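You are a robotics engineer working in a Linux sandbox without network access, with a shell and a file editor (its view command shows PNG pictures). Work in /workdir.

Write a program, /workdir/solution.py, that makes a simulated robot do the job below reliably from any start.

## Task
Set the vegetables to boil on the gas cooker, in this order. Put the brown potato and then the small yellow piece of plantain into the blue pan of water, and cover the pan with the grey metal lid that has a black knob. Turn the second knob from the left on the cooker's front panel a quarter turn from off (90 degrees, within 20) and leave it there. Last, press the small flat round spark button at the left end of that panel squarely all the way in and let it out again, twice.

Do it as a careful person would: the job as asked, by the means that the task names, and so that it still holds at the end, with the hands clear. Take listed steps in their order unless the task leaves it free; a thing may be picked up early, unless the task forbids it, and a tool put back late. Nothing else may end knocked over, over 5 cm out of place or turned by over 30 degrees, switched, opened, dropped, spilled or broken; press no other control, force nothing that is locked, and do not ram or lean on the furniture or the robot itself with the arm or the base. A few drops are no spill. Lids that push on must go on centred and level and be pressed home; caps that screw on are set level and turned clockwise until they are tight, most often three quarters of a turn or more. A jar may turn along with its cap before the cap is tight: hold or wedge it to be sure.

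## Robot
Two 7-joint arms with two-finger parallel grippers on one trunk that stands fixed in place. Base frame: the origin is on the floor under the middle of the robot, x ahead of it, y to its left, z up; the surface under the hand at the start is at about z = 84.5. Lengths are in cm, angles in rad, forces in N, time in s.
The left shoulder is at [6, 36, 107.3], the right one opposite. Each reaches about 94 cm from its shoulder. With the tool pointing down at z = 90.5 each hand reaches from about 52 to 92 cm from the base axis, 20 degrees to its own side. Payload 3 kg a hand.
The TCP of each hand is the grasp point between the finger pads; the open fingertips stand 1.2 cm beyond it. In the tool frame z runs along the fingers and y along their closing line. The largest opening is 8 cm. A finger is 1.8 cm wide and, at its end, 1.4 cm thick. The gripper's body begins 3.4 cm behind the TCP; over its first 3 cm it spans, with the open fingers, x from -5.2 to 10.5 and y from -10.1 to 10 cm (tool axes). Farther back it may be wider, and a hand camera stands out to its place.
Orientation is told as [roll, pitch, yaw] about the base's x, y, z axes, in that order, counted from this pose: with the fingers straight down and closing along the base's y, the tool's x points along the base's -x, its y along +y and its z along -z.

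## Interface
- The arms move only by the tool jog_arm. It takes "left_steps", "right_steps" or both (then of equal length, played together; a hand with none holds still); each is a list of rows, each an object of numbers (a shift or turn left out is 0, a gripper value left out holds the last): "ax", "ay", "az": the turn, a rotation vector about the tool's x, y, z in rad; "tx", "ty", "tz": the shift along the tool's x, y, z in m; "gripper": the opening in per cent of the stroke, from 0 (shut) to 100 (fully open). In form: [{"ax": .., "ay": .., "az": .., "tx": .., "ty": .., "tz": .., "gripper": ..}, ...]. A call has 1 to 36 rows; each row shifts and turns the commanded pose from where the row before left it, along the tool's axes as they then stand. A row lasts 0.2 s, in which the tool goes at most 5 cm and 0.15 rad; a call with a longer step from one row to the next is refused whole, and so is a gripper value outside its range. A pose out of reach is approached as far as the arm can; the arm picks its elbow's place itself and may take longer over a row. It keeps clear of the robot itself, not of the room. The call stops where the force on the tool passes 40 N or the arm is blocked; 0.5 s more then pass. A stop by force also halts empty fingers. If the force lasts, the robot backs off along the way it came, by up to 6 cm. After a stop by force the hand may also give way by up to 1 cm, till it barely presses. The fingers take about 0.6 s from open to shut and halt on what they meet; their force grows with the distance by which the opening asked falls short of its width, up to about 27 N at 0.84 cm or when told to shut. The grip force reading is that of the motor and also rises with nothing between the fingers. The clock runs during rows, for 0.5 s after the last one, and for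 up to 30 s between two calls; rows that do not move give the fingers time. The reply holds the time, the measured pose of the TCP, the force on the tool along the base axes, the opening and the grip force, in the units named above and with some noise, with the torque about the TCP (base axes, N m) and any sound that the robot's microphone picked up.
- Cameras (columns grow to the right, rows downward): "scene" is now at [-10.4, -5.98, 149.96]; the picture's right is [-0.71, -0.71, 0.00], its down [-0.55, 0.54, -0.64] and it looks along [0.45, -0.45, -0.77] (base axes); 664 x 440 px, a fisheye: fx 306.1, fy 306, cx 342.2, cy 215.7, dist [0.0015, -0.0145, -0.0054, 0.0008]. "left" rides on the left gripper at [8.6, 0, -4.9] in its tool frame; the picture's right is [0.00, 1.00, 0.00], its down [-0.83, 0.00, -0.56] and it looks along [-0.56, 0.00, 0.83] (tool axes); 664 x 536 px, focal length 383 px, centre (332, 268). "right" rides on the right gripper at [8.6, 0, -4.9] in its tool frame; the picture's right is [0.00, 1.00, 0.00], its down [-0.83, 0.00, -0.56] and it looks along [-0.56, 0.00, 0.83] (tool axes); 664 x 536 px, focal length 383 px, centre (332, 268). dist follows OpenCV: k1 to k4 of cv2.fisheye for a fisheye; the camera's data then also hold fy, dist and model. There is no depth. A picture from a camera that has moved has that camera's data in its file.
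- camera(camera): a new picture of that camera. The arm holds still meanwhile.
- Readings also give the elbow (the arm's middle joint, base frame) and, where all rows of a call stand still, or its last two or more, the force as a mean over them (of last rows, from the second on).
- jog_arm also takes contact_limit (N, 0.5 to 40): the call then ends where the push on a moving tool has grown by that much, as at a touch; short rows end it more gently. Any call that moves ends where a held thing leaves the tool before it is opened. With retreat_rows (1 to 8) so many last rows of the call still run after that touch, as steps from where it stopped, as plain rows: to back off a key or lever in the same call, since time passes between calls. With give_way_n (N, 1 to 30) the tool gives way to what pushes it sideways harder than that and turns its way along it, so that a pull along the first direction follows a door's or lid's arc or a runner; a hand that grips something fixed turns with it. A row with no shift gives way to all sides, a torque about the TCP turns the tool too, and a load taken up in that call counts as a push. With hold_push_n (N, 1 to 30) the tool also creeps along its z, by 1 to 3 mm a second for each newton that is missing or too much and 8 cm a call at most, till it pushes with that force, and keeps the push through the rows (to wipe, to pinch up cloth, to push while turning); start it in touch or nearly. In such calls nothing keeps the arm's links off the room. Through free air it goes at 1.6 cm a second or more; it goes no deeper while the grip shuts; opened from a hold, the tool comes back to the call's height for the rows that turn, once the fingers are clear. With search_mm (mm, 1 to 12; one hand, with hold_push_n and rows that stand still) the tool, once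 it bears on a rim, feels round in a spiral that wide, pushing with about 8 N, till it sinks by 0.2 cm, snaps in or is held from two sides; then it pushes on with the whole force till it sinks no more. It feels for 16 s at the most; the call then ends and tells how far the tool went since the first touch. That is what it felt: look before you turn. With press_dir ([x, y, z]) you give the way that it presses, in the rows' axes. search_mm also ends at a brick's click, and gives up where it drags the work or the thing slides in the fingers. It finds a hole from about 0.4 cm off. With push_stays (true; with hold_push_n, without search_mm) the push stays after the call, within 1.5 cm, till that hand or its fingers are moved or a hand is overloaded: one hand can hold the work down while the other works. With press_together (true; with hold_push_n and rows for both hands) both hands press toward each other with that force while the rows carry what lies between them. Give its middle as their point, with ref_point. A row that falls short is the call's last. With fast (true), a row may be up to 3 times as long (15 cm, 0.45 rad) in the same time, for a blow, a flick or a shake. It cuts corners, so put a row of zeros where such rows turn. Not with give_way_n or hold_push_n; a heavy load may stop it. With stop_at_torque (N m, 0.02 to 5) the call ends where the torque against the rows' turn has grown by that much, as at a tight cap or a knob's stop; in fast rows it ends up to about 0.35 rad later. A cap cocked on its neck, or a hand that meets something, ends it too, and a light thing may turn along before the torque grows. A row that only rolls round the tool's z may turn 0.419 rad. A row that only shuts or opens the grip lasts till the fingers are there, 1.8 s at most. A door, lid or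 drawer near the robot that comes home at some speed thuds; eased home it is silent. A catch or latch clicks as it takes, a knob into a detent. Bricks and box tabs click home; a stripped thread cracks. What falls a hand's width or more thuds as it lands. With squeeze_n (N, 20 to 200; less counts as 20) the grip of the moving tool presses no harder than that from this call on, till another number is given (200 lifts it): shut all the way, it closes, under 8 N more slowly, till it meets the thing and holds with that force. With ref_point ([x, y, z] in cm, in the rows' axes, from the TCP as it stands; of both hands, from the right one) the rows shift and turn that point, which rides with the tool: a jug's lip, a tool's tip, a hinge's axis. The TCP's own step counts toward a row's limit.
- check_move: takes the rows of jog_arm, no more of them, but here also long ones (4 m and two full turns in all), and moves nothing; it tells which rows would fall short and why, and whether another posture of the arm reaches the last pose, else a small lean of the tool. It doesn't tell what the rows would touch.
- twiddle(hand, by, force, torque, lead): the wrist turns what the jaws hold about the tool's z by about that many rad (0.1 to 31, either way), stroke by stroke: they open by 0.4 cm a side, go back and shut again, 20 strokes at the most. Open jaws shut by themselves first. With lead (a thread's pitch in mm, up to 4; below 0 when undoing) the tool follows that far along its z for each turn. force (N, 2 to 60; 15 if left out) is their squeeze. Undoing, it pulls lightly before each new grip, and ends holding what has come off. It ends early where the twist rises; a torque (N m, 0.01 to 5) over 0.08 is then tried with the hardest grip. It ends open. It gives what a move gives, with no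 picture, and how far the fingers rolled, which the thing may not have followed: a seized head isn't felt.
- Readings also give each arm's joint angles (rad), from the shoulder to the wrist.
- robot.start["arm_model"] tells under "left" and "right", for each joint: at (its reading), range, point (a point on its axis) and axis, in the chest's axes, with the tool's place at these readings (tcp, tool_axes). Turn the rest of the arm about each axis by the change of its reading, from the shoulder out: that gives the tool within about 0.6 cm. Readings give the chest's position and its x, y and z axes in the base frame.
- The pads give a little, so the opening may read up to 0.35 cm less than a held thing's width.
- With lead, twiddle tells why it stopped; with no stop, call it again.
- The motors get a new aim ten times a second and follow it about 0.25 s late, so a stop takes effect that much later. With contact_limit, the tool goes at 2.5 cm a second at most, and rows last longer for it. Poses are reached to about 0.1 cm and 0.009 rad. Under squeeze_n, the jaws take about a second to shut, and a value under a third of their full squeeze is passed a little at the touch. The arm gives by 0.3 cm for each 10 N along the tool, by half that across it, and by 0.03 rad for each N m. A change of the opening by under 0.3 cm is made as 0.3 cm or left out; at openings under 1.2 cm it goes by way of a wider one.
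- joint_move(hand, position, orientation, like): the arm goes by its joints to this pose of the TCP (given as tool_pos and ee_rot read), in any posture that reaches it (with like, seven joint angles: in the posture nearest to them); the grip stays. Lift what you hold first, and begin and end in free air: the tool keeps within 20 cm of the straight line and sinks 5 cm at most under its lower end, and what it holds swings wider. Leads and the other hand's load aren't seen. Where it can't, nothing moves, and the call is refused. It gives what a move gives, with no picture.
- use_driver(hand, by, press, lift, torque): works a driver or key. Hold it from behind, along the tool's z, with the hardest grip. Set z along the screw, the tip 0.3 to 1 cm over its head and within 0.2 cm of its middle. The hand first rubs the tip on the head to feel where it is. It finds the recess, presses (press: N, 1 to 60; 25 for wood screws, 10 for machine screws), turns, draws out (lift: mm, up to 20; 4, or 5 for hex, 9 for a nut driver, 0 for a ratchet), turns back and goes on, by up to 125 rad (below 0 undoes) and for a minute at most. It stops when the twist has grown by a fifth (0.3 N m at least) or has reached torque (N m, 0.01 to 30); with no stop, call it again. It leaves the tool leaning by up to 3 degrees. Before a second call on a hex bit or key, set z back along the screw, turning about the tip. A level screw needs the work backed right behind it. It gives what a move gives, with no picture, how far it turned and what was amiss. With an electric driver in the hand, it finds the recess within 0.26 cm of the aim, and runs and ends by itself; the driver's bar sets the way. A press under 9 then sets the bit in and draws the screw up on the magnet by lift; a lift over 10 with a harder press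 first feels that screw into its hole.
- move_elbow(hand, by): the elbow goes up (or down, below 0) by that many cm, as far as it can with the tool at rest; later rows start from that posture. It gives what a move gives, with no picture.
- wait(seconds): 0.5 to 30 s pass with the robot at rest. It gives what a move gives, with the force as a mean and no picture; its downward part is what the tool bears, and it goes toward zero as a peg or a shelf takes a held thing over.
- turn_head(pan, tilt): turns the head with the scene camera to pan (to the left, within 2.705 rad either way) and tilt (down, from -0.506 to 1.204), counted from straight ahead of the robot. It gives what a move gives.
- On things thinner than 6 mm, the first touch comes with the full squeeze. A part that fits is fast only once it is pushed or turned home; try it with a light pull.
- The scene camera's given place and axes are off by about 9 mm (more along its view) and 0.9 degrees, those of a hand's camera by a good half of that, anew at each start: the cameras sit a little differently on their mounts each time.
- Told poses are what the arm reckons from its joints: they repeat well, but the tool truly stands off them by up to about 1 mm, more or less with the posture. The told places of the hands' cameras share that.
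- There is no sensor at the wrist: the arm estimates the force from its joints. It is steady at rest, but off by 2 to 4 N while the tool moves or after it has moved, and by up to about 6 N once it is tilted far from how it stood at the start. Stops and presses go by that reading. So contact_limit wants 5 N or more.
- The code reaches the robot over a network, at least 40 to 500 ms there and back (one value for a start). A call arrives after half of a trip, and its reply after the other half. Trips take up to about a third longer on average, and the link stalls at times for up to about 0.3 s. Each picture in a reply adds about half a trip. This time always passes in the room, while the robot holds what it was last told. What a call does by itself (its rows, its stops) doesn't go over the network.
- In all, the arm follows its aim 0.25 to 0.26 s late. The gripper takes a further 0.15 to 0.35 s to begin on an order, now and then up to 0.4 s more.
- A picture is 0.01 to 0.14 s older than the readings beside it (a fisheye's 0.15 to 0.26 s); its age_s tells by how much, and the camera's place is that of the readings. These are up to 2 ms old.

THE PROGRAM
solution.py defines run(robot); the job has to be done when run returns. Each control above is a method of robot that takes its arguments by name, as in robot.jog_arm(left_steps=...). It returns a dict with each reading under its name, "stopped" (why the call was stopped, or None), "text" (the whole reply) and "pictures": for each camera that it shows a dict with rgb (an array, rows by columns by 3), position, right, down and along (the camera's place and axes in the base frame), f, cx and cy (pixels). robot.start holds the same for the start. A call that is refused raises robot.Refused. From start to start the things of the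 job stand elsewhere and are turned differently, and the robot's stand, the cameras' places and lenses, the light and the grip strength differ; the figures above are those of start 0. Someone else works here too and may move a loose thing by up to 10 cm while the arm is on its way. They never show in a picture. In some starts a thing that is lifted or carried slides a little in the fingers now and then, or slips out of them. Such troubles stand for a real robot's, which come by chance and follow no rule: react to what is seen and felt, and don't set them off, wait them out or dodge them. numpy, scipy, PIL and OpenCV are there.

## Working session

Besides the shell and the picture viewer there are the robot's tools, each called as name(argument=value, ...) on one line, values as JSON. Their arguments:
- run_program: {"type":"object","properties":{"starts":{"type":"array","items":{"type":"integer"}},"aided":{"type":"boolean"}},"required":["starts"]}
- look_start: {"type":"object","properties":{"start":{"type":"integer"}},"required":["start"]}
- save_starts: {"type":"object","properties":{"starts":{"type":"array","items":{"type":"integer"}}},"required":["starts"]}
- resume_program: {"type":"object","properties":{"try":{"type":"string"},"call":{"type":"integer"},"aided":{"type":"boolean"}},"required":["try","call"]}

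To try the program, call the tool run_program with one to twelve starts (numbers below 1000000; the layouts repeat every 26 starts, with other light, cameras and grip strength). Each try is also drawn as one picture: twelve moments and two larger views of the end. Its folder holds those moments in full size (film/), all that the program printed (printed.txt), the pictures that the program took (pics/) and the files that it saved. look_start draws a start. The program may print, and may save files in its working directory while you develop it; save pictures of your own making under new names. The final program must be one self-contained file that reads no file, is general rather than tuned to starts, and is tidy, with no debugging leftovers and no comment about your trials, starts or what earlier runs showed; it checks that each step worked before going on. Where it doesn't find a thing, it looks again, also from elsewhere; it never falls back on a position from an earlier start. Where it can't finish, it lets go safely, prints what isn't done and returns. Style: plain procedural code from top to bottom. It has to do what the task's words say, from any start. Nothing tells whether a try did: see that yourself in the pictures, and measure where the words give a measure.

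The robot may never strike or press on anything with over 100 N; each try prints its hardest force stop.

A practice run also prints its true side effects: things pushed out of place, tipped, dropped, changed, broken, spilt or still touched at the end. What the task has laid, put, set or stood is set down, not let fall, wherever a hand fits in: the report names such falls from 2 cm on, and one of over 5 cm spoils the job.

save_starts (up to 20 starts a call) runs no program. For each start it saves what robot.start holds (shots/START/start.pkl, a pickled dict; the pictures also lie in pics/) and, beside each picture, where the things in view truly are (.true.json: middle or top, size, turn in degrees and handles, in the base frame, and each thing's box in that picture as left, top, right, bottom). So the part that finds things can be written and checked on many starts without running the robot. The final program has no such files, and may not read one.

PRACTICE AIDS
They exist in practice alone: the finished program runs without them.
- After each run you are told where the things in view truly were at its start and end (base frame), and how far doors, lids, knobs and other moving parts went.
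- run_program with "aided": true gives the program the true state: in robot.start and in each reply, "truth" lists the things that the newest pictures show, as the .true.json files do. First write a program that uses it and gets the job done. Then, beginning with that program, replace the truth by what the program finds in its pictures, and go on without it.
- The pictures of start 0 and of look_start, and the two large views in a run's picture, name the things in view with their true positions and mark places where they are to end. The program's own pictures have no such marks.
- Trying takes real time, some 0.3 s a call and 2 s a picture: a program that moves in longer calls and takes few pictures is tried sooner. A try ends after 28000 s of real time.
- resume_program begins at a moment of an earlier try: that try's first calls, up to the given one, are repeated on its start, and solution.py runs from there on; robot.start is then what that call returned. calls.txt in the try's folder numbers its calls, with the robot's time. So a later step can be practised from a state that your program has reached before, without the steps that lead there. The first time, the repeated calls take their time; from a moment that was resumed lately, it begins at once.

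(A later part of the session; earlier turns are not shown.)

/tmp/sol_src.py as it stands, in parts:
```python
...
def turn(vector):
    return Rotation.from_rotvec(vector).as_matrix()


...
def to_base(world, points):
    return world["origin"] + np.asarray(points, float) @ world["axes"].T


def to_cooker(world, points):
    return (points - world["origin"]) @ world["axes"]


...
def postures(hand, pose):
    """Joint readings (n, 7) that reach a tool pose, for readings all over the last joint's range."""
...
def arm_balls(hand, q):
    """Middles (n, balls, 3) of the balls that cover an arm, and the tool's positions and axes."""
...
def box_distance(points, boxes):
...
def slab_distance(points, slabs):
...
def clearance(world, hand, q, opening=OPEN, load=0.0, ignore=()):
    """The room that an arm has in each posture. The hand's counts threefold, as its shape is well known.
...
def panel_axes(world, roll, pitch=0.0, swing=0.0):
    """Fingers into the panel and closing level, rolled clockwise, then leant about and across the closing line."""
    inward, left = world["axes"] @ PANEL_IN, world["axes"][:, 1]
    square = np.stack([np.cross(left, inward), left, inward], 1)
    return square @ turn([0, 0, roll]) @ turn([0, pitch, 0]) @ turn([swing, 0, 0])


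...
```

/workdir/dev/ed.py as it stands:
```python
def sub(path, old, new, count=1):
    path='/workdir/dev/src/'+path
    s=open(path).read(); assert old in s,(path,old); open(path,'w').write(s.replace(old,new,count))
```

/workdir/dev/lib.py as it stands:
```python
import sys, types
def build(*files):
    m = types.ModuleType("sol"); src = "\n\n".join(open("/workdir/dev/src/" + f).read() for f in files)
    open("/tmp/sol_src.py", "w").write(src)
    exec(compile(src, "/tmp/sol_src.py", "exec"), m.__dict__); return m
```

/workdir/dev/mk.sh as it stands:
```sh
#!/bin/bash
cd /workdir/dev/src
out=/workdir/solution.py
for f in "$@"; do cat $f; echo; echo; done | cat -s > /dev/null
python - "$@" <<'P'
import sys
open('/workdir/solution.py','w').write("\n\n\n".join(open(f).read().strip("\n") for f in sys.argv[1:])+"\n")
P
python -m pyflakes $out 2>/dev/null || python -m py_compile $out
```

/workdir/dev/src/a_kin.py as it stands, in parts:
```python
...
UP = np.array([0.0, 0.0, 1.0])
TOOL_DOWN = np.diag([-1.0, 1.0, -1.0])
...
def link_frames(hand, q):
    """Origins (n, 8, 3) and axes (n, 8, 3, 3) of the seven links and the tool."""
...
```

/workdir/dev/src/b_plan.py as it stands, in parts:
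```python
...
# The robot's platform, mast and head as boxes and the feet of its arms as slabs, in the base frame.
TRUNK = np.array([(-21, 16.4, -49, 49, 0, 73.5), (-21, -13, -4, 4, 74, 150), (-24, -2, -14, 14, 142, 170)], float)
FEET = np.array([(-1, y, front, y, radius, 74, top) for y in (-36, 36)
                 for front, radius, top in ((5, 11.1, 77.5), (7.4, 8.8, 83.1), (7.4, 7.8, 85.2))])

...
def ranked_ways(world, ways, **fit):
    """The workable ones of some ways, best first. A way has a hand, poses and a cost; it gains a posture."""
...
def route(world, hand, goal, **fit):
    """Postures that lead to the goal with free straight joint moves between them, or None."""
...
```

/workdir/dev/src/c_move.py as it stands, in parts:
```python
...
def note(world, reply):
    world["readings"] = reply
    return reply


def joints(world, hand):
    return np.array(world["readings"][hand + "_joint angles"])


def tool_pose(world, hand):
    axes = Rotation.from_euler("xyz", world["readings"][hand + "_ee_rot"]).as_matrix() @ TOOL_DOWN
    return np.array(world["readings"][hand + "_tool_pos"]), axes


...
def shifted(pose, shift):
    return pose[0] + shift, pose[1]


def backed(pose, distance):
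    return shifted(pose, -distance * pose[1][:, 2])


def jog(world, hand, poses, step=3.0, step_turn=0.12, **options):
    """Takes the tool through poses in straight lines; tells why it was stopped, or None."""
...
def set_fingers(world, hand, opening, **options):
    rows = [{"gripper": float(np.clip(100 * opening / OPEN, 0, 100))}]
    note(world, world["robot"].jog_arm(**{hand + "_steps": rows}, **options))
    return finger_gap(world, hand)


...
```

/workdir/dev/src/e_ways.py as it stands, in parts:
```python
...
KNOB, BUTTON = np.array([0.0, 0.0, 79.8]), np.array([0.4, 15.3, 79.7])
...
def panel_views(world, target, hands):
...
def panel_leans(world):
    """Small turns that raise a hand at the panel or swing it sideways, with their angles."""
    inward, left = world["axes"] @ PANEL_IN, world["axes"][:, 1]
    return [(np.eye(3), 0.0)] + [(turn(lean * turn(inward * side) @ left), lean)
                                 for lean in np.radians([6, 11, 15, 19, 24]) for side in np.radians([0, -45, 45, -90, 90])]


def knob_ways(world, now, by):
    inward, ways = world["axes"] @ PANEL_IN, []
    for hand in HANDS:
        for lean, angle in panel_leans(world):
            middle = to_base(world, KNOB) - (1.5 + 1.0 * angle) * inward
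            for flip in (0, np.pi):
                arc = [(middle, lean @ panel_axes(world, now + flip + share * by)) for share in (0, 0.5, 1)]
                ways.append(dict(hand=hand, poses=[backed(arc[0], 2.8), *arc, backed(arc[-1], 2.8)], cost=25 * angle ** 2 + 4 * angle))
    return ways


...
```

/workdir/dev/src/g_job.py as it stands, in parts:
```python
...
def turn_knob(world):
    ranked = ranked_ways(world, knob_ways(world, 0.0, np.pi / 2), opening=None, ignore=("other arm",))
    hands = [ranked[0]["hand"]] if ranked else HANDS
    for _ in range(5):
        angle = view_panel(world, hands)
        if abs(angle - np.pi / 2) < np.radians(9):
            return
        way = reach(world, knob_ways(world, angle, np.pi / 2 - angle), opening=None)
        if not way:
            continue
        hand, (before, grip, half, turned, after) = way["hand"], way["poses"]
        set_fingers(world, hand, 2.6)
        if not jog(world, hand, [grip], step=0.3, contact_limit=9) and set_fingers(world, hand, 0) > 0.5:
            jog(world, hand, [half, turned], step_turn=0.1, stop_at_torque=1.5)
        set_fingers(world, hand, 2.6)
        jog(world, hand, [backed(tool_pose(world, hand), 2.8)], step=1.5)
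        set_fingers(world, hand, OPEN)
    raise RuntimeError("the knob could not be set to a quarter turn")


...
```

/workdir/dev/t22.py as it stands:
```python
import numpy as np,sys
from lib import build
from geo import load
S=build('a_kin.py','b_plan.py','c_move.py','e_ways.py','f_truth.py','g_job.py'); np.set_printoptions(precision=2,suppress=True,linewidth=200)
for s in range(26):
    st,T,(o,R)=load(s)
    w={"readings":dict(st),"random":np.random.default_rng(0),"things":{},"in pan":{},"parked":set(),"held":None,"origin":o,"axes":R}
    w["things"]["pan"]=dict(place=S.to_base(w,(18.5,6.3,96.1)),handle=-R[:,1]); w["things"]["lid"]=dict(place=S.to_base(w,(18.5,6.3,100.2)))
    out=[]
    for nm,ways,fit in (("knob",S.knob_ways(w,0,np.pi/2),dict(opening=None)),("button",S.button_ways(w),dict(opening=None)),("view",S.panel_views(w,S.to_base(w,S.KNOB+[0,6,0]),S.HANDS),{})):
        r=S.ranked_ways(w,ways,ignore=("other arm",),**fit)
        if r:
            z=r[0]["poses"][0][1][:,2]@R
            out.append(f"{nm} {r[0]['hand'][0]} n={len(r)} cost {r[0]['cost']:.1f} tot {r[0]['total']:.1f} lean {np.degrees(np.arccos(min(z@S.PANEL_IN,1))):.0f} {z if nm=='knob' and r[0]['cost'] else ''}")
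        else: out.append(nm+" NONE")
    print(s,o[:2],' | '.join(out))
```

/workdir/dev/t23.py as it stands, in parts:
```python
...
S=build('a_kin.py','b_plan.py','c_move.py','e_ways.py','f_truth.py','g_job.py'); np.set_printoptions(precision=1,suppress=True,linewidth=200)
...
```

```bash
cd /workdir/dev; cat > t24.py <<'E'
exec(open('t23.py').read().split('for hand in S.HANDS')[0])
def parts(hand,q):
    balls=S.arm_balls(hand,q)[0][0]; loc=S.to_cooker(w,balls); r=S.RADII; m=S.MOVING
    d={'furn':((S.box_distance(loc,S.FURNITURE)-r)*np.where(S.LINK==7,3,1))[m],'trunk':(S.box_distance(balls,S.TRUNK)-r)[m],'feet':(S.slab_distance(balls,S.FEET)-r)[m]}
    k=min(d,key=lambda k:d[k].min()); return k[:2]+str(d[k].argmin()+9)
for hand,flip in (('left',0),('right',0),('right',np.pi)):
  for roll in (0,30,60,90):
    for lean in np.radians([8,14,20,28]):
      line=[]
      for side in np.radians([-120,-90,-60,-30,0,30]):
        L=S.turn(lean*S.turn(inward*side)@left); m=S.to_base(w,S.KNOB)-(1.5+lean)*inward
        q=S.postures(hand,(m,L@S.panel_axes(w,flip+np.radians(roll))))
        if not len(q): line.append('    --    '); continue
        c=S.clearance(w,hand,q,opening=None,ignore=("other arm",) if hand=='right' else ()); line.append("%5.1f %4s"%(c.max(),parts(hand,q[c.argmax()])))
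      print(hand,round(flip),roll,'%2d'%round(np.degrees(lean)),*line,sep='  ')
E
python t24.py
```

```text
left  0  0   8    0.3 fe25    0.8 fe25    0.9 fe25    0.7 fe25   -0.4 fe25   -1.7 fe25
left  0  0  14    0.8 fe37    1.0 fe37    1.2 fe37    1.7 fe37    0.2 fe25   -2.8 fe25
left  0  0  20    0.7 fe37   -0.2 fu28    0.1 fu28    2.1 fe37    0.2 fe25   -3.6 fe25
left  0  0  28   -1.6 fu28      --          --        0.5 fu28    0.4 fe37   -5.0 fu36
left  0  30   8    0.2 fe25    0.8 fe25    0.9 fe37    0.7 fe25   -0.4 fe25   -1.7 fe25
left  0  30  14    0.6 fu38    0.9 fe37    0.8 fe37    0.8 fe37    0.2 fe25   -2.8 fe25
left  0  30  20   -1.8 fu38    1.0 fu38    1.0 fe37    0.8 fe37    0.2 fe37   -3.6 fe25
left  0  30  28   -5.3 fu38      --          --        1.0 fe37    0.4 fe37   -5.0 fe25
left  0  60   8    0.3 fe25    0.8 fe25    1.0 fe25    0.7 fe25   -0.4 fe25   -1.7 fe25
left  0  60  14    1.9 fe25    2.7 fe37    2.2 fe37    1.7 fe37    0.2 fe25   -2.8 fe25
left  0  60  20   -0.3 fu38    2.4 fu38    2.6 fe37    1.7 fe37    0.2 fe37   -3.6 fe25
left  0  60  28   -1.6 fu38      --          --        2.0 fe37    0.4 fe37   -5.0 fe37
left  0  90   8    0.3 fe25    0.8 fe25    1.0 fe25    0.7 fe25   -0.4 fe25   -1.7 fe25
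left  0  90  14    1.3 fu36    2.7 fe25    2.9 fe25    2.2 fe25    0.2 fe25   -2.8 fe25
left  0  90  20    0.0 fu36    0.4 fu38    1.0 fu38    3.9 fe26    0.2 fe25   -3.6 fe25
left  0  90  28   -1.9 fu36      --          --        1.6 fu38    0.4 fe37   -5.0 fe25
right  0  0   8   -1.0 fe27   -0.8 fe27   -0.6 fe27   -0.5 tr11   -0.6 tr11   -1.7 fe25
right  0  0  14   -0.6 fe27   -0.2 fe27    0.3 fe27    0.7 fe27    0.6 fe27   -1.8 fe25
right  0  0  20    0.0 fe27   -0.2 fu36    0.2 fu36    1.5 fe27    1.2 fe27   -2.6 tr11
right  0  0  28   -1.6 fu36   -3.7 fu36   -3.0 fu36    0.5 fu36    1.4 fe27      --    
right  0  30   8   -0.7 fe27   -0.7 fe27   -0.8 fe27   -1.0 fe27   -1.3 fe27   -1.7 fe25
right  0  30  14   -0.1 fe27    0.1 fe27   -0.1 fe27   -0.7 fe27   -1.2 fe27   -1.8 fe27
right  0  30  20   -1.8 fu38    1.0 fu38    0.7 fe27   -0.1 fe27   -0.7 fe27   -2.6 fe27
right  0  30  28   -5.3 fu38   -1.3 fu38    0.4 fu36    0.9 fe29    0.5 fe27      --    
right  0  60   8    0.3 fe25    0.7 tr12    0.2 tr12   -0.6 tr12   -0.6 tr11   -1.7 fe25
right  0  60  14    1.8 fe27    1.9 fe27    1.1 tr22    0.6 fe27   -0.4 fe27   -1.8 fe25
right  0  60  20   -0.3 fu38    2.3 fu38    2.5 fe27    1.1 fe27   -0.4 fe27   -2.6 fe27
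right  0  60  28   -1.7 fu38    1.3 fu38    3.3 fe29    2.0 fe29   -0.0 fe27      --    
right  0  90   8    0.3 fe25    0.7 tr12    0.2 tr12   -0.6 tr12   -0.6 tr11   -1.7 fe25
right  0  90  14    1.3 fu28    2.7 fe25    1.1 tr22    2.2 fe25    0.7 fe25   -1.8 fe25
right  0  90  20    0.1 fu28    0.5 fu38    1.1 fu38    3.9 fe26    1.2 fe27   -2.6 tr11
right  0  90  28   -1.8 fu28   -3.2 fu38   -2.4 fu38    1.6 fu38    1.4 fe27      --    
right  3  0   8   -3.3 tr22    0.7 tr12    0.2 tr12   -0.6 tr12   -0.5 tr11   -1.7 fe25
right  3  0  14    0.8 fe37    0.9 fe37    1.1 tr11    1.7 fe37    0.7 fe25   -1.8 fe25
right  3  0  20    0.7 fe37   -0.2 fu28    0.2 fu28    2.1 fe37    1.2 fe25   -2.6 tr11
right  3  0  28   -1.6 fu28   -3.7 fu28   -3.0 fu28    0.5 fu28    1.4 fe37      --    
right  3  30   8   -3.2 tr22   -2.1 tr22    0.2 tr12   -0.6 tr12   -0.4 tr11   -1.7 fe25
right  3  30  14    1.1 fe37    0.9 fe37    0.8 fe37    0.7 fe37    0.7 fe25   -1.8 fe25
right  3  30  20    1.3 fe37    1.2 fe37    0.9 fe37    0.7 fe37    0.9 fe37   -6.4 fe22
right  3  30  28    0.7 fu28   -1.2 fu28    0.4 fu28    0.9 fe37    1.0 fe37      --    
right  3  60   8   -3.2 tr22    0.7 tr12   -0.2 tr11   -0.6 tr12   -0.4 tr11   -1.7 fe25
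right  3  60  14    1.9 fe25    2.7 fe37    1.1 tr11    1.6 fe37    0.7 fe25   -1.8 fe25
right  3  60  20    2.4 fe21    3.2 fe37    2.6 fe37    1.7 fe37    0.9 fe37   -2.6 tr11
right  3  60  28    2.6 tr24    3.8 fu30    3.3 fe37    2.0 fe37   -0.6 tr11      --    
right  3  90   8    0.3 fe25    0.7 tr12    0.2 tr11   -1.0 tr11   -0.6 tr11   -1.7 fe25
right  3  90  14    1.3 fu36    2.7 fe25    1.1 tr11    0.7 tr11    0.7 fe25   -1.8 fe25
right  3  90  20    0.1 fu36    2.3 fe38    2.8 fe38    3.8 fe38    1.2 fe25   -2.6 tr11
right  3  90  28   -1.8 fu36    2.1 fe38    2.7 fe38    4.0 fe38    1.4 fe37      --    
```

```bash
cd /workdir/dev; python - <<'E'
from ed import sub
sub('b_plan.py','(-21, 16.4, -49, 49, 0, 73.5)','(-21, 16.2, -49, 49, 0, 73.3)')
sub('b_plan.py','((5, 11.1, 77.5), (7.4, 8.8, 83.1), (7.4, 7.8, 85.2))','((5, 10.6, 77.2), (7.4, 8.3, 82.8), (7.4, 7.3, 84.8))')
sub('e_ways.py','for lean in np.radians([6, 11, 15, 19, 24]) for side in np.radians([0, -45, 45, -90, 90])]','\n                                 for lean in np.radians([6, 10, 14, 19, 25]) for side in np.radians(range(-90, 91, 30))]'.lstrip())
sub('e_ways.py','''                ways.append(dict(hand=hand, poses=[backed(arc[0], 2.8), *arc, backed(arc[-1], 2.8)], cost=25 * angle ** 2 + 4 * angle))
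''','''                before, after = (shifted(backed(pose, 2.4), 12 * (inward @ pose[1][:, 0]) * pose[1][:, 0])
                                 for pose in (arc[0], arc[-1]))
                ways.append(dict(hand=hand, poses=[before, *arc, after], cost=25 * angle ** 2 + 4 * angle))
''')
sub('g_job.py','''        if not jog(world, hand, [grip], step=0.3, contact_limit=9) and set_fingers(world, hand, 0) > 0.5:
            jog(world, hand, [half, turned], step_turn=0.1, stop_at_torque=1.5)
        set_fingers(world, hand, 2.6)
        jog(world, hand, [backed(tool_pose(world, hand), 2.8)], step=1.5)
''','''        if jog(world, hand, [grip], step=0.3, contact_limit=9) or set_fingers(world, hand, 0) < 0.5:
            after = before
        elif jog(world, hand, [half, turned], step_turn=0.1, stop_at_torque=1.5):
            after = backed(tool_pose(world, hand), 2.4)
        set_fingers(world, hand, 2.6)
        jog(world, hand, [after], step=1.0)
''')
E
python t22.py | sed -n '1,3p;5p;11p;14p;20p'; ./mk.sh a_kin.py b_plan.py c_move.py e_ways.py f_truth.py g_job.py z_debug.py
```

```text
0 [ 31.7 -44. ] knob l n=4 cost 2.5 tot 7.8 lean 14 [ 0.89  0.   -0.45] | button r n=20 cost 0.0 tot 1.0 lean 0  | view l n=1 cost 1.8 tot 2.4 lean 56 
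1 [ 28.1 -68.7] knob r n=20 cost 0.7 tot 3.9 lean 5 [ 0.96  0.09 -0.27] | button r n=12 cost 2.0 tot 4.3 lean 10  | view r n=2 cost 1.8 tot 3.4 lean 56 
2 [58.5 -8.7] knob l n=20 cost 0.7 tot 1.7 lean 5 [ 0.95  0.05 -0.31] | button r n=17 cost 0.0 tot 1.0 lean 0  | view l n=1 cost 1.8 tot 2.6 lean 56 
4 [ 53.5 -23.7] knob l n=8 cost 0.7 tot 1.7 lean 5 [ 0.95 -0.05 -0.31] | button l n=4 cost 0.0 tot 1.0 lean 0  | view l n=1 cost 1.8 tot 2.7 lean 56 
10 [ 35.2 -40.4] knob l n=20 cost 0.7 tot 3.2 lean 5 [ 0.95 -0.05 -0.31] | button r n=19 cost 0.0 tot 1.0 lean 0  | view l n=1 cost 1.8 tot 2.3 lean 56 
13 [ 58.5 -48.7] knob r n=15 cost 0.0 tot 2.2 lean 0  | button r n=10 cost 0.0 tot 2.8 lean 0  | view r n=1 cost 1.8 tot 2.7 lean 56 
19 [ 35.2 -47.5] knob l n=20 cost 1.5 tot 3.7 lean 10 [ 0.94 -0.15 -0.3 ] | button r n=17 cost 0.0 tot 1.0 lean 0  | view l n=1 cost 1.8 tot 2.4 lean 56 
```

run_program(starts=[0,1,19,4,11,36], aided=true)

```text
start 0: the program ran to its end; ended at 253 s after 163 calls; force stops 1, the hardest at 40 N; side effects: none; picture: runs/022_start0/film.png
truly, at the start (base frame, cm): potato middle [84.1, -40.8, 91.2], turned 142.0 degrees; milk pan middle [44.3, -57.6, 91.9], turned -135.0 degrees; fried plantain piece middle [63.0, -17.7, 89.9], turned -49.0 degrees; pot lid middle [37.8, -74.6, 89.9], turned -135.0 degrees; front left ring knob middle [31.7, -44.0, 79.8], turned to 0.0 degrees (shut 0.0, open 150.0); spark button middle [43.1, -33.7, 79.6], slid to -0.0 (shut 0.0, open 0.3)
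truly, at the end (base frame, cm): milk pan middle [44.3, -57.6, 91.9], turned -135.0 degrees; pot lid middle [49.3, -52.8, 98.4], turned -135.0 degrees; front left ring knob middle [31.7, -44.0, 79.8], turned to 90.3 degrees (shut 0.0, open 150.0); spark button middle [43.1, -33.7, 79.6], slid to -0.0 (shut 0.0, open 0.3); oven knob middle [14.3, -61.3, 79.8], turned to 0.0 degrees (shut 0.0, open 190.0); back right ring knob middle [20.4, -55.3, 79.8], turned to 0.0 degrees (shut 0.0, open 150.0); burner cap middle [32.5, -69.3, 86.3], turned -135.0 degrees; front right ring knob middle [26.0, -49.6, 79.8], turned to 0.0 degrees (shut 0.0, open 150.0)
truly, parts that move: front left ring knob turns from 0 (shut) to 150 (open) degrees: 0 at the start, 0 to 90.3 on the way, 90.3 at the end; spark button slides from 0 (shut) to 3 (open) mm: -0 at the start, -0 to 3 on the way, -0 at the end; front right ring knob turns from 0 (shut) to 150 (open) degrees: 0 at the start, 0 to 0 on the way, 0 at the end; back left ring knob turns from 0 (shut) to 150 (open) degrees: 0 at the start, 0 to 0 on the way, 0 at the end; hot tap turns from 0 (shut) to 120 (open) degrees: 0 at the start, 0 to 0 on the way, 0 at the end; oven door turns from 0 (shut) to 88 (open) degrees: -0 at the start, -0 to -0 on the way, -0 at the end; back right ring knob turns from 0 (shut) to 150 (open) degrees: 0 at the start, 0 to 0 on the way, 0 at the end; oven knob turns from 0 (shut) to 190 (open) degrees: 0 at the start, 0 to 0 on the way, 0 at the end
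All steps are done.

start 1: the program ran to its end; ended at 253 s after 162 calls; force stops 0; side effects: none; picture: runs/022_start1/film.png
truly, at the start (base frame, cm): potato middle [75.8, -67.0, 91.2], turned 143.0 degrees; milk pan middle [40.7, -82.3, 91.9], turned -135.0 degrees; fried plantain piece middle [69.7, -61.5, 89.9], turned 71.0 degrees; pot lid middle [34.3, -99.3, 89.9], turned -135.0 degrees; front left ring knob middle [28.1, -68.7, 79.8], turned to 0.0 degrees (shut 0.0, open 150.0); spark button middle [39.5, -58.5, 79.6], slid to -0.0 (shut 0.0, open 0.3); burner cap middle [29.0, -94.0, 86.3], turned -135.0 degrees; front right ring knob middle [22.5, -74.4, 79.8], turned to 0.0 degrees (shut 0.0, open 150.0); back right ring knob middle [16.8, -80.0, 79.8], turned to 0.0 degrees (shut 0.0, open 150.0); oven knob middle [10.8, -86.0, 79.8], turned to 0.0 degrees (shut 0.0, open 190.0); back left ring knob middle [33.8, -63.1, 79.8], turned to 0.0 degrees (shut 0.0, open 150.0)
truly, at the end (base frame, cm): milk pan middle [40.7, -82.3, 91.9], turned -135.0 degrees; pot lid middle [45.6, -77.5, 98.4], turned -134.0 degrees
truly, parts that move: front left ring knob turns from 0 (shut) to 150 (open) degrees: 0 at the start, 0 to 89.6 on the way, 89.6 at the end; spark button slides from 0 (shut) to 3 (open) mm: -0 at the start, -0 to 3 on the way, -0 at the end; front right ring knob turns from 0 (shut) to 150 (open) degrees: 0 at the start, 0 to 0 on the way, 0 at the end; back right ring knob turns from 0 (shut) to 150 (open) degrees: 0 at the start, 0 to 0 on the way, 0 at the end; oven knob turns from 0 (shut) to 190 (open) degrees: 0 at the start, 0 to 0 on the way, 0 at the end; back left ring knob turns from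 0 (shut) to 150 (open) degrees: 0 at the start, 0 to 0 on the way, 0 at the end; hot tap turns from 0 (shut) to 120 (open) degrees: 0 at the start, 0 to 0 on the way, 0 at the end; oven door turns from 0 (shut) to 88 (open) degrees: -0 at the start, -0 to -0 on the way, -0 at the end
All steps are done.

start 19: the program ran to its end; ended at 162 s after 113 calls; force stops 0; side effects: none; picture: runs/022_start19/film.png
truly, at the start (base frame, cm): potato middle [90.8, -42.2, 91.2], turned -41.0 degrees; milk pan middle [47.8, -61.1, 91.9], turned -135.0 degrees; fried plantain piece middle [67.5, -38.5, 89.9], turned 79.0 degrees; pot lid middle [41.4, -78.1, 89.9], turned -135.0 degrees; front left ring knob middle [35.2, -47.5, 79.8], turned to 0.0 degrees (shut 0.0, open 150.0); spark button middle [46.6, -37.3, 79.6], slid to -0.0 (shut 0.0, open 0.3); back left ring knob middle [40.9, -41.8, 79.8], turned to 0.0 degrees (shut 0.0, open 150.0)
truly, at the end (base frame, cm): potato middle [53.3, -53.7, 90.7], turned -115.0 degrees; milk pan middle [47.8, -61.1, 91.9], turned -135.0 degrees; fried plantain piece middle [50.8, -58.8, 89.4], turned -23.0 degrees; pot lid middle [52.7, -56.1, 98.4], turned -136.0 degrees; spark button middle [46.6, -37.3, 79.6], slid to -0.0 (shut 0.0, open 0.3)
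truly, parts that move: front left ring knob turns from 0 (shut) to 150 (open) degrees: 0 at the start, 0 to 0 on the way, 0 at the end; spark button slides from 0 (shut) to 3 (open) mm: -0 at the start, -0 to -0 on the way, -0 at the end; back left ring knob turns from 0 (shut) to 150 (open) degrees: 0 at the start, 0 to 0 on the way, 0 at the end; front right ring knob turns from 0 (shut) to 150 (open) degrees: 0 at the start, 0 to 0 on the way, 0 at the end; back right ring knob turns from 0 (shut) to 150 (open) degrees: 0 at the start, 0 to 0 on the way, 0 at the end; hot tap turns from 0 (shut) to 120 (open) degrees: 0 at the start, 0 to 0 on the way, 0 at the end; oven door turns from 0 (shut) to 88 (open) degrees: -0 at the start, -0 to -0 on the way, -0 at the end; oven knob turns from 0 (shut) to 190 (open) degrees: 0 at the start, 0 to 0 on the way, 0 at the end
Stopped: the cooker's knobs were not found. Not done: knob a quarter turn, spark button twice.

start 4: the program ran to its end; ended at 276 s after 184 calls; force stops 0; side effects: none; picture: runs/022_start4/film.png
truly, at the start (base frame, cm): potato middle [88.2, 18.0, 91.0], turned 127.0 degrees; milk pan middle [72.0, -24.4, 91.9], turned -90.0 degrees; fried plantain piece middle [67.0, 14.1, 89.9], turned -70.0 degrees; pot lid middle [79.5, -41.0, 89.9], turned -90.0 degrees; front left ring knob middle [53.5, -23.7, 79.8], turned to 0.0 degrees (shut 0.0, open 150.0); spark button middle [54.3, -8.4, 79.6], slid to -0.0 (shut 0.0, open 0.3); burner cap middle [72.0, -41.0, 86.3], turned -90.0 degrees; back right ring knob middle [53.5, -39.7, 79.8], turned to 0.0 degrees (shut 0.0, open 150.0); oven knob middle [53.5, -48.2, 79.8], turned to 0.0 degrees (shut 0.0, open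 190.0); front right ring knob middle [53.5, -31.7, 79.8], turned to 0.0 degrees (shut 0.0, open 150.0); pan support middle [83.5, -41.0, 86.1], turned -90.0 degrees
truly, at the end (base frame, cm): potato middle [70.1, -15.5, 90.5], turned 123.0 degrees; milk pan middle [71.8, -24.0, 91.9], turned -91.0 degrees; pot lid middle [72.0, -17.1, 98.4], turned -90.0 degrees; front left ring knob middle [53.5, -23.7, 79.8], turned to 90.0 degrees (shut 0.0, open 150.0)
truly, parts that move: front left ring knob turns from 0 (shut) to 150 (open) degrees: 0 at the start, 0 to 90 on the way, 90 at the end; spark button slides from 0 (shut) to 3 (open) mm: -0 at the start, -0 to 3 on the way, -0 at the end; back right ring knob turns from 0 (shut) to 150 (open) degrees: 0 at the start, 0 to 0 on the way, 0 at the end; oven knob turns from 0 (shut) to 190 (open) degrees: 0 at the start, 0 to 0 on the way, 0 at the end; front right ring knob turns from 0 (shut) to 150 (open) degrees: 0 at the start, 0 to 0 on the way, 0 at the end; back left ring knob turns from 0 (shut) to 150 (open) degrees: 0 at the start, 0 to 0 on the way, 0 at the end; hot tap turns from 0 (shut) to 120 (open) degrees: 0 at the start, 0 to 0 on the way, 0 at the end; tap spout turns from -50 (shut) to 50 (open) degrees: -42 at the start, -42 to -42 on the way, -42 at the end
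All steps are done.

start 11: the program ran to its end; ended at 242 s after 141 calls; force stops 0; side effects: none; picture: runs/022_start11/film.png
truly, at the start (base frame, cm): potato middle [82.3, 35.3, 91.2], turned -49.0 degrees; milk pan middle [77.0, -4.4, 91.9], turned -90.0 degrees; fried plantain piece middle [63.8, 33.6, 89.9], turned 154.0 degrees; pot lid middle [84.5, -21.0, 89.9], turned -90.0 degrees; front left ring knob middle [58.5, -3.7, 79.8], turned to 0.0 degrees (shut 0.0, open 150.0); spark button middle [59.3, 11.6, 79.6], slid to -0.0 (shut 0.0, open 0.3)
truly, at the end (base frame, cm): potato middle [79.3, 3.9, 90.5], turned -115.0 degrees; milk pan middle [77.0, -4.4, 91.9], turned -90.0 degrees; fried plantain piece middle [74.1, 0.6, 89.4], turned 150.0 degrees; pot lid middle [77.0, 2.7, 98.4], turned -90.0 degrees; front left ring knob middle [58.5, -3.7, 79.8], turned to 89.8 degrees (shut 0.0, open 150.0); oven knob middle [58.5, -28.2, 79.8], turned to 0.0 degrees (shut 0.0, open 190.0); back right ring knob middle [58.5, -19.7, 79.8], turned to 0.0 degrees (shut 0.0, open 150.0)
truly, parts that move: front left ring knob turns from 0 (shut) to 150 (open) degrees: 0 at the start, 0 to 89.8 on the way, 89.8 at the end; spark button slides from 0 (shut) to 3 (open) mm: -0 at the start, -0 to 3 on the way, -0 at the end; oven knob turns from 0 (shut) to 190 (open) degrees: 0 at the start, 0 to 0 on the way, 0 at the end; back right ring knob turns from 0 (shut) to 150 (open) degrees: 0 at the start, 0 to 0 on the way, 0 at the end; front right ring knob turns from 0 (shut) to 150 (open) degrees: 0 at the start, 0 to 0 on the way, 0 at the end; back left ring knob turns from 0 (shut) to 150 (open) degrees: 0 at the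 start, 0 to 0 on the way, 0 at the end; oven door turns from 0 (shut) to 88 (open) degrees: -0 at the start, -0 to -0 on the way, -0 at the end
All steps are done.

start 36: the program ran to its end; ended at 332 s after 182 calls; force stops 1, the hardest at 40 N; side effects: none; picture: runs/022_start36/film.png
truly, at the start (base frame, cm): potato middle [61.5, -20.0, 91.2], turned 50.0 degrees; milk pan middle [47.8, -54.0, 91.9], turned -135.0 degrees; fried plantain piece middle [82.7, -39.9, 89.9], turned -54.0 degrees; pot lid middle [41.4, -71.1, 89.9], turned -135.0 degrees; front left ring knob middle [35.2, -40.4, 79.8], turned to 0.0 degrees (shut 0.0, open 150.0); spark button middle [46.6, -30.2, 79.6], slid to -0.0 (shut 0.0, open 0.3); burner cap middle [36.1, -65.8, 86.3], turned -135.0 degrees; pan support middle [60.9, -57.2, 86.1], turned -135.0 degrees; pan support middle [44.2, -73.9, 86.1], turned -135.0 degrees; front right ring knob middle [29.5, -46.1, 79.8], turned to 0.0 degrees (shut 0.0, open 150.0); back left ring knob middle [40.9, -34.8, 79.8], turned to 0.0 degrees (shut 0.0, open 150.0)
truly, at the end (base frame, cm): milk pan middle [47.9, -54.0, 91.9], turned -135.0 degrees; pot lid middle [52.7, -49.0, 98.4], turned -134.0 degrees; front left ring knob middle [35.2, -40.4, 79.8], turned to 90.0 degrees (shut 0.0, open 150.0); spark button middle [46.6, -30.2, 79.6], slid to -0.0 (shut 0.0, open 0.3); oven knob middle [17.9, -57.7, 79.8], turned to 0.0 degrees (shut 0.0, open 190.0); back right ring knob middle [23.9, -51.7, 79.8], turned to 0.0 degrees (shut 0.0, open 150.0); burner cap middle [36.1, -65.8, 86.3], turned -135.0 degrees; front right ring knob middle [29.5, -46.1, 79.8], turned to 0.0 degrees (shut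 0.0, open 150.0); pan support middle [44.2, -73.9, 86.1], turned -135.0 degrees
truly, parts that move: front left ring knob turns from 0 (shut) to 150 (open) degrees: 0 at the start, 0 to 90 on the way, 90 at the end; spark button slides from 0 (shut) to 3 (open) mm: -0 at the start, -0 to 3 on the way, -0 at the end; front right ring knob turns from 0 (shut) to 150 (open) degrees: 0 at the start, 0 to 0 on the way, 0 at the end; back left ring knob turns from 0 (shut) to 150 (open) degrees: 0 at the start, 0 to 0 on the way, 0 at the end; oven door turns from 0 (shut) to 88 (open) degrees: -0 at the start, -0 to -0 on the way, -0 at the end; back right ring knob turns from 0 (shut) to 150 (open) degrees: 0 at the start, 0 to 0 on the way, 0 at the end; hot tap turns from 0 (shut) to 120 (open) degrees: 0 at the start, 0 to 0 on the way, 0 at the end; oven knob turns from 0 (shut) to 190 (open) degrees: 0 at the start, 0 to 0 on the way, 0 at the end
All steps are done.
```

```bash
cd /workdir; cat > dev/ev.sh <<'E'
#!/bin/bash
# unusual events of a run
for d in /workdir/runs/$1_start*; do echo "== $(basename $d) joint moves: $(grep -c ' joint ' $d/log.txt)"; grep "STOP\|REFUSED\|thud\|-> None\|-> False" $d/log.txt | grep -v "move_lid>carry>jog.*as much as was asked" | sed 's/the commanded pose is now.*//; s/stopped in //' | cut -c1-${2:-210} | head -${3:-12}; done
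E
chmod +x dev/ev.sh; dev/ev.sh 022; grep press_once runs/022_start0/log.txt | cut -c1-130; awk '/view_panel/{f=1} f' runs/022_start19/log.txt | cut -c1-160 | head -12
```

```text
== 022_start0 joint moves: 57
   = reach -> None cpu 2.6
126 t201 jog_a l set_fingers [-1.9, 0.1, 80.4] w 1.05 26.8 F [0.0, -0.2, 0.4] STOP row 1 (left hand): the force on the tool passed its limit at 40 N (the readings are from after the 
== 022_start1 joint moves: 59
== 022_start11 joint moves: 34
== 022_start19 joint moves: 30
  REFUSED joint_move turn_knob>view_panel>reach_view>reach>travel it found no way there; nothing moved
   = reach -> None cpu 0.3
  REFUSED joint_move turn_knob>view_panel>reach_view>reach>travel it found no way there; nothing moved
   = reach -> None cpu 0.0
  REFUSED joint_move turn_knob>view_panel>reach_view>reach>travel it found no way there; nothing moved
   = reach -> None cpu 0.0
  REFUSED joint_move turn_knob>view_panel>reach_view>reach>travel it found no way there; nothing moved
   = reach -> None cpu 0.0
  REFUSED joint_move turn_knob>view_panel>reach_view>reach>travel it found no way there; nothing moved
   = reach -> None cpu 0.1
  REFUSED joint_move turn_knob>view_panel>reach_view>reach>travel it found no way there; nothing moved
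   = reach -> None cpu 0.0
== 022_start36 joint moves: 49
   = plantain_in_hand right -> False cpu 0.0
166 t307 jog_a l press_once [-0.4, 15.2, 80.0] w 0.0 0.0 F [-2.0, -0.4, -0.3] STOP row 2 (left hand): the force on the tool passed its limit at 40 N (the readings are from after the 
== 022_start4 joint moves: 55
   = plantain_in_hand right -> False cpu 0.0
142 t226 jog_a l press_once>jog [-1.2, 15.3, 80.1] w 0.0 20.9 F [2.8, 0.2, -0.6] 
143 t227 jog_a l press_once [-1.0, 15.3, 80.1] w 0.0 20.8 F [3.2, -0.3, -0.6] 
144 t228 jog_a l press_once [-0.9, 15.3, 80.0] w 0.0 20.9 F [2.9, -0.6, -0.4] 
145 t229 jog_a l press_once [-0.7, 15.3, 80.0] w 0.0 21.7 F [3.1, 1.5, 0.0] 
146 t230 jog_a l press_once [-0.6, 15.3, 80.0] w 0.0 20.7 F [1.4, 1.6, -0.4] heard: click 
147 t232 jog_a l press_once [-0.5, 15.3, 79.9] w 0.0 21.2 F [-5.4, 12.2, 4.9] 
148 t233 jog_a l press_once>jog [-1.7, 15.4, 80.2] w 0.0 21.5 F [3.6, -0.8, -1.7] 
149 t234 jog_a l press_once>jog [-1.4, 15.3, 80.1] w 0.0 20.7 F [2.6, -0.2, -2.1] 
150 t235 jog_a l press_once [-1.1, 15.2, 80.1] w 0.0 21.2 F [2.2, 0.5, -2.5] 
151 t236 jog_a l press_once [-0.9, 15.3, 80.0] w 0.0 21.1 F [1.7, 0.2, -1.9] 
152 t237 jog_a l press_once [-0.8, 15.3, 80.0] w 0.0 21.1 F [1.3, 0.6, -1.8] 
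153 t238 jog_a l press_once [-0.6, 15.3, 80.0] w 0.0 21.3 F [1.7, 2.8, 0.4] heard: click 
154 t239 jog_a l press_once [-0.5, 15.3, 79.9] w 0.0 20.8 F [-4.2, 10.8, 4.3] 
155 t240 jog_a l press_once>jog [-1.8, 15.3, 80.1] w 0.0 21.2 F [2.5, -0.8, -0.6] 
98 t143 joint r view_panel>reach_view>reach>park>travel [-2.3, 14.8, 110.7] w 8.0 0.1 F [0.0, 2.5, -0.3] 
99 t145 joint r view_panel>reach_view>reach>park>travel [-20.8, 21.5, 108.6] w 8.0 0.1 F [0.3, 1.5, -1.9] 
100 t146 joint r view_panel>reach_view>reach>park>travel [-42.0, 17.3, 104.4] w 8.0 0.0 F [0.9, 1.6, -1.0] 
   = park right -> True cpu 0.0
101 t148 joint l view_panel>reach_view>reach>travel [-48.1, 61.0, 95.6] w 8.0 0.0 F [0.9, 2.0, 2.2] 
102 t149 joint l view_panel>reach_view>reach>travel [-46.7, 64.7, 84.0] w 8.0 0.1 F [0.5, 1.0, 3.3] 
103 t151 joint l view_panel>reach_view>reach>travel [-17.7, 47.6, 86.2] w 8.0 0.1 F [-0.7, -0.5, -0.5] 
  REFUSED joint_move turn_knob>view_panel>reach_view>reach>travel it found no way there; nothing moved
   = reach -> None cpu 0.3
  REFUSED joint_move turn_knob>view_panel>reach_view>reach>travel it found no way there; nothing moved
   = reach -> None cpu 0.0
  REFUSED joint_move turn_knob>view_panel>reach_view>reach>travel it found no way there; nothing moved
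```

```bash
cd /workdir; grep "press_once" runs/022_start36/log.txt | cut -c1-110 | sed -n 1,12p; sed -n '/^12[2-9] /p' runs/022_start0/log.txt | cut -c1-120; grep -n -B3 -A8 "plantain_in_hand right -> False" runs/022_start36/log.txt runs/022_start4/log.txt -h | cut -c1-150; cd dev/src; cat > x_exp6.py <<'E'
def run(robot):
    world = {"robot": robot, "readings": robot.start, "random": np.random.default_rng(0), "things": {}, "in pan": {}, "parked": {"right"}, "held": None}
    world["origin"] = np.array([35.2, -47.5, 0]); world["axes"] = turn(UP * np.radians(-45))
    np.set_printoptions(precision=2, suppress=True)
    way = ranked_ways(world, panel_views(world, to_base(world, KNOB + [0, 6, 0]), ["left"]))[0]
    print(joints(world, "left"), joints(world, "right"), way["q"], route(world, "left", way["q"]))
    q0 = joints(world, "left")
    for s in (0.1, 0.2, 0.3, 0.4, 0.5, 0.7, 1.0):
        q = q0 + s * (way["q"] - q0); origins, axes = link_frames("left", q)
        try:
            r = note(world, robot.joint_move(hand="left", position=origins[0, 7].tolist(), orientation=Rotation.from_matrix(axes[0, 7] @ TOOL_DOWN).as_euler("xyz").tolist(), like=q.tolist()))
            print(s, "ok", joints(world, "left") - q, clearance(world, "left", q[None]))
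        except robot.Refused as e: print(s, e, clearance(world, "left", q[None]), origins[0, 7])
E
../mk.sh a_kin.py b_plan.py c_move.py e_ways.py f_truth.py x_exp6.py
```

```text
160 t300 jog_a l press_once>jog [-1.3, 15.3, 80.1] w 0.0 27.4 F [1.6, -1.4, 0.3] 
161 t301 jog_a l press_once [-1.1, 15.3, 80.1] w 0.0 27.4 F [1.0, -1.8, 0.1] 
162 t302 jog_a l press_once [-1.0, 15.3, 80.0] w 0.0 26.8 F [1.0, -2.2, 0.1] 
163 t304 jog_a l press_once [-0.7, 15.3, 80.0] w 0.0 26.8 F [0.3, -1.6, -0.5] 
164 t305 jog_a l press_once [-0.6, 15.3, 80.0] w 0.0 26.7 F [-0.4, -1.4, 0.0] 
165 t306 jog_a l press_once [-0.5, 15.3, 79.9] w 0.0 27.3 F [-0.4, 1.0, -1.2] heard: click 
166 t307 jog_a l press_once [-0.4, 15.2, 80.0] w 0.0 0.0 F [-2.0, -0.4, -0.3] STOP stopped in row 2 (left hand
167 t309 jog_a l press_once>jog [-2.2, 15.4, 80.2] w 0.0 0.0 F [-0.2, -1.1, -2.3] 
168 t310 jog_a l press_once>jog [-1.3, 15.3, 80.0] w 0.0 0.0 F [0.3, -0.4, -2.8] 
169 t311 jog_a l press_once [-1.1, 15.2, 80.0] w 0.0 0.0 F [-1.2, -0.2, -2.7] 
170 t312 jog_a l press_once [-1.0, 15.3, 80.0] w 0.0 0.1 F [-1.9, -0.1, -2.0] 
171 t314 jog_a l press_once [-0.8, 15.2, 80.0] w 0.0 0.1 F [-2.0, 0.2, -1.5] 
122 t194 joint l reach>travel [-6.5, 7.5, 91.8] w 8.01 0.0 F [2.1, -1.0, -2.1] 
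123 t195 joint l reach>travel [-2.2, 0.3, 84.3] w 8.01 0.0 F [2.6, 0.1, -2.3] 
124 t196 jog_a l set_fingers [-2.2, 0.4, 84.4] w 2.55 0.1 F [2.2, 0.3, -1.7] 
125 t200 jog_a l jog [-1.9, -0.1, 80.4] w 2.55 0.6 F [1.7, 1.1, 2.2] 
126 t201 jog_a l set_fingers [-1.9, 0.1, 80.4] w 1.05 26.8 F [0.0, -0.2, 0.4] STOP stopped in row 1 (left hand): the for
127 t205 jog_a l jog [-1.8, 0.5, 80.5] w 1.47 3.6 F [1.1, 13.6, 5.4] 
128 t207 jog_a l set_fingers [-1.8, 0.5, 80.5] w 2.66 0.4 F [2.1, -0.4, -1.0] heard: click 
129 t208 jog_a l jog [-3.3, 2.1, 80.9] w 2.66 0.0 F [2.3, -0.1, -2.6] 
89-58 t104 wait r take>close_gently [33.3, 33.8, 90.8] w 2.41 0.0 F [0.8, 1.8, 0.3] 
90-59 t106 jog_a r take>jog [33.2, 33.9, 91.8] w 2.41 0.0 F [2.6, 1.1, -0.3] 
91-60 pic 12 right put_in_pan>take>holds>plantain_in_hand>snap
92:   = plantain_in_hand right -> False cpu 0.0
93-61 t108 jog_a r take>release>set_fingers [33.2, 34.0, 91.7] w 4.7 0.0 F [2.7, 1.1, -0.3] 
94-62 t110 jog_a r take>release>jog [33.2, 33.9, 99.9] w 4.7 0.0 F [-1.0, 0.7, 1.0] 
95-63 t111 jog_a r take>release>set_fingers [33.2, 33.9, 99.9] w 7.99 0.0 F [-0.9, 0.5, 0.9] 
96-64 t114 joint r locate>inspect>reach_view>reach>travel [32.0, 34.7, 103.0] w 7.99 0.1 F [-1.2, -0.7, 1.3] 
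97-65 t115 joint r locate>inspect>reach_view>reach>travel [28.0, 32.8, 100.0] w 7.99 0.0 F [-1.4, 1.1, 2.9] 
98-   = reach -> {'hand': 'right', 'cost': 0.0, 'total': 0.78} cpu 0.1
99-66 t116 jog_a r locate>inspect>jog [27.9, 32.8, 100.0] w 7.99 0.1 F [-1.3, 1.0, 2.9] 
100-67 pic 13 right put_in_pan>locate>inspect>snap
--
106-73 t115 wait r take>close_gently [13.6, 37.7, 90.9] w 2.4 0.1 F [0.7, 1.3, 0.1] 
107-74 t116 jog_a r take>jog [13.5, 37.8, 91.8] w 2.4 0.0 F [1.3, -0.1, -0.6] 
108-75 pic 12 right put_in_pan>take>holds>plantain_in_hand>snap
109:   = plantain_in_hand right -> False cpu 0.0
110-76 t118 jog_a r take>release>set_fingers [13.5, 37.8, 91.8] w 4.7 0.0 F [1.3, 0.0, -0.5] 
111-77 t119 jog_a r take>release>jog [12.0, 38.4, 99.8] w 4.7 0.0 F [0.5, 1.6, 0.0] 
112-78 t121 jog_a r take>release>set_fingers [12.0, 38.4, 99.8] w 8.0 0.1 F [0.5, 1.2, -0.1] 
113-79 t123 jog_a r locate>inspect>reach_view>reach>jog [12.6, 43.1, 100.0] w 8.0 0.3 F [0.3, -1.3, 0.8] 
114-   = reach -> {'hand': 'right', 'cost': 0.0, 'total': 0.24} cpu 0.1
115-80 t124 jog_a r locate>inspect>jog [12.7, 43.1, 100.0] w 8.0 0.0 F [0.5, -0.4, 0.3] 
116-81 pic 13 right put_in_pan>locate>inspect>snap
117-   = sight plantain -> {'place': [5.3, 39.3, 89.9]} cpu 0.0
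```

resume_program(try="022_start19", call=103)

```text
start 19: the program ran to its end; ended at 160 s after 7 calls; force stops 0; side effects: none; picture: runs/023_start19/film.png
truly, at the start (base frame, cm): potato middle [90.8, -42.2, 91.2], turned -41.0 degrees; milk pan middle [47.8, -61.1, 91.9], turned -135.0 degrees; fried plantain piece middle [67.5, -38.5, 89.9], turned 79.0 degrees; pot lid middle [41.4, -78.1, 89.9], turned -135.0 degrees; front left ring knob middle [35.2, -47.5, 79.8], turned to 0.0 degrees (shut 0.0, open 150.0); spark button middle [46.6, -37.3, 79.6], slid to -0.0 (shut 0.0, open 0.3); back left ring knob middle [40.9, -41.8, 79.8], turned to 0.0 degrees (shut 0.0, open 150.0)
truly, at the end (base frame, cm): potato middle [53.3, -53.7, 90.7], turned -115.0 degrees; milk pan middle [47.8, -61.1, 91.9], turned -135.0 degrees; fried plantain piece middle [50.8, -58.8, 89.4], turned -23.0 degrees; pot lid middle [52.7, -56.1, 98.4], turned -136.0 degrees; spark button middle [46.6, -37.3, 79.6], slid to -0.0 (shut 0.0, open 0.3); back left ring knob middle [40.9, -41.8, 79.8], turned to 0.0 degrees (shut 0.0, open 150.0); oven door middle [32.9, -52.9, 54.1], turned to -0.0 degrees (shut 0.0, open 88.0); pan support middle [60.9, -64.3, 86.1], turned -135.0 degrees
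truly, parts that move: front left ring knob turns from 0 (shut) to 150 (open) degrees: 0 at the start, 0 to 0 on the way, 0 at the end; spark button slides from 0 (shut) to 3 (open) mm: -0 at the start, -0 to -0 on the way, -0 at the end; back left ring knob turns from 0 (shut) to 150 (open) degrees: 0 at the start, 0 to 0 on the way, 0 at the end; front right ring knob turns from 0 (shut) to 150 (open) degrees: 0 at the start, 0 to 0 on the way, 0 at the end; hot tap turns from 0 (shut) to 120 (open) degrees: 0 at the start, 0 to 0 on the way, 0 at the end; oven door turns from 0 (shut) to 88 (open) degrees: -0 at the start, -0 to -0 on the way, -0 at the end
[ 0.75  0.53 -0.11  1.9   0.01  0.74 -0.03] [ 1.2 -0.5  0.   2.6  0.   1.3 -0.8] [ 0.12  1.52  1.12  1.81  2.7   0.88 -0.99] [array([ 0.46,  0.56, -0.03,  1.9 ,  0.26,  0.75, -0.13]), array([ 0.35,  1.14,  0.64,  1.79,  1.62,  0.84, -0.62]), array([ 0.12,  1.52,  1.12,  1.81,  2.7 ,  0.88, -0.99])]
0.1 ok [ 0.01  0.   -0.01 -0.    0.01  0.   -0.01] [2.43]
0.2 ok [-0.03  0.    0.03 -0.   -0.03 -0.    0.02] [2.23]
0.3 ok [-0.    0.    0.01 -0.   -0.01 -0.    0.01] [2.88]
0.4 ok [-0.01 -0.    0.01  0.01 -0.01 -0.01  0.  ] [4.17]
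0.5 ok [ 0. -0. -0. -0. -0. -0.  0.] [5.86]
0.7 ok [ 0.01 -0.   -0.01  0.    0.01  0.01 -0.  ] [4.44]
1.0 ok [ 0.02 -0.03 -0.02  0.    0.02  0.01  0.03] [6.9]
```

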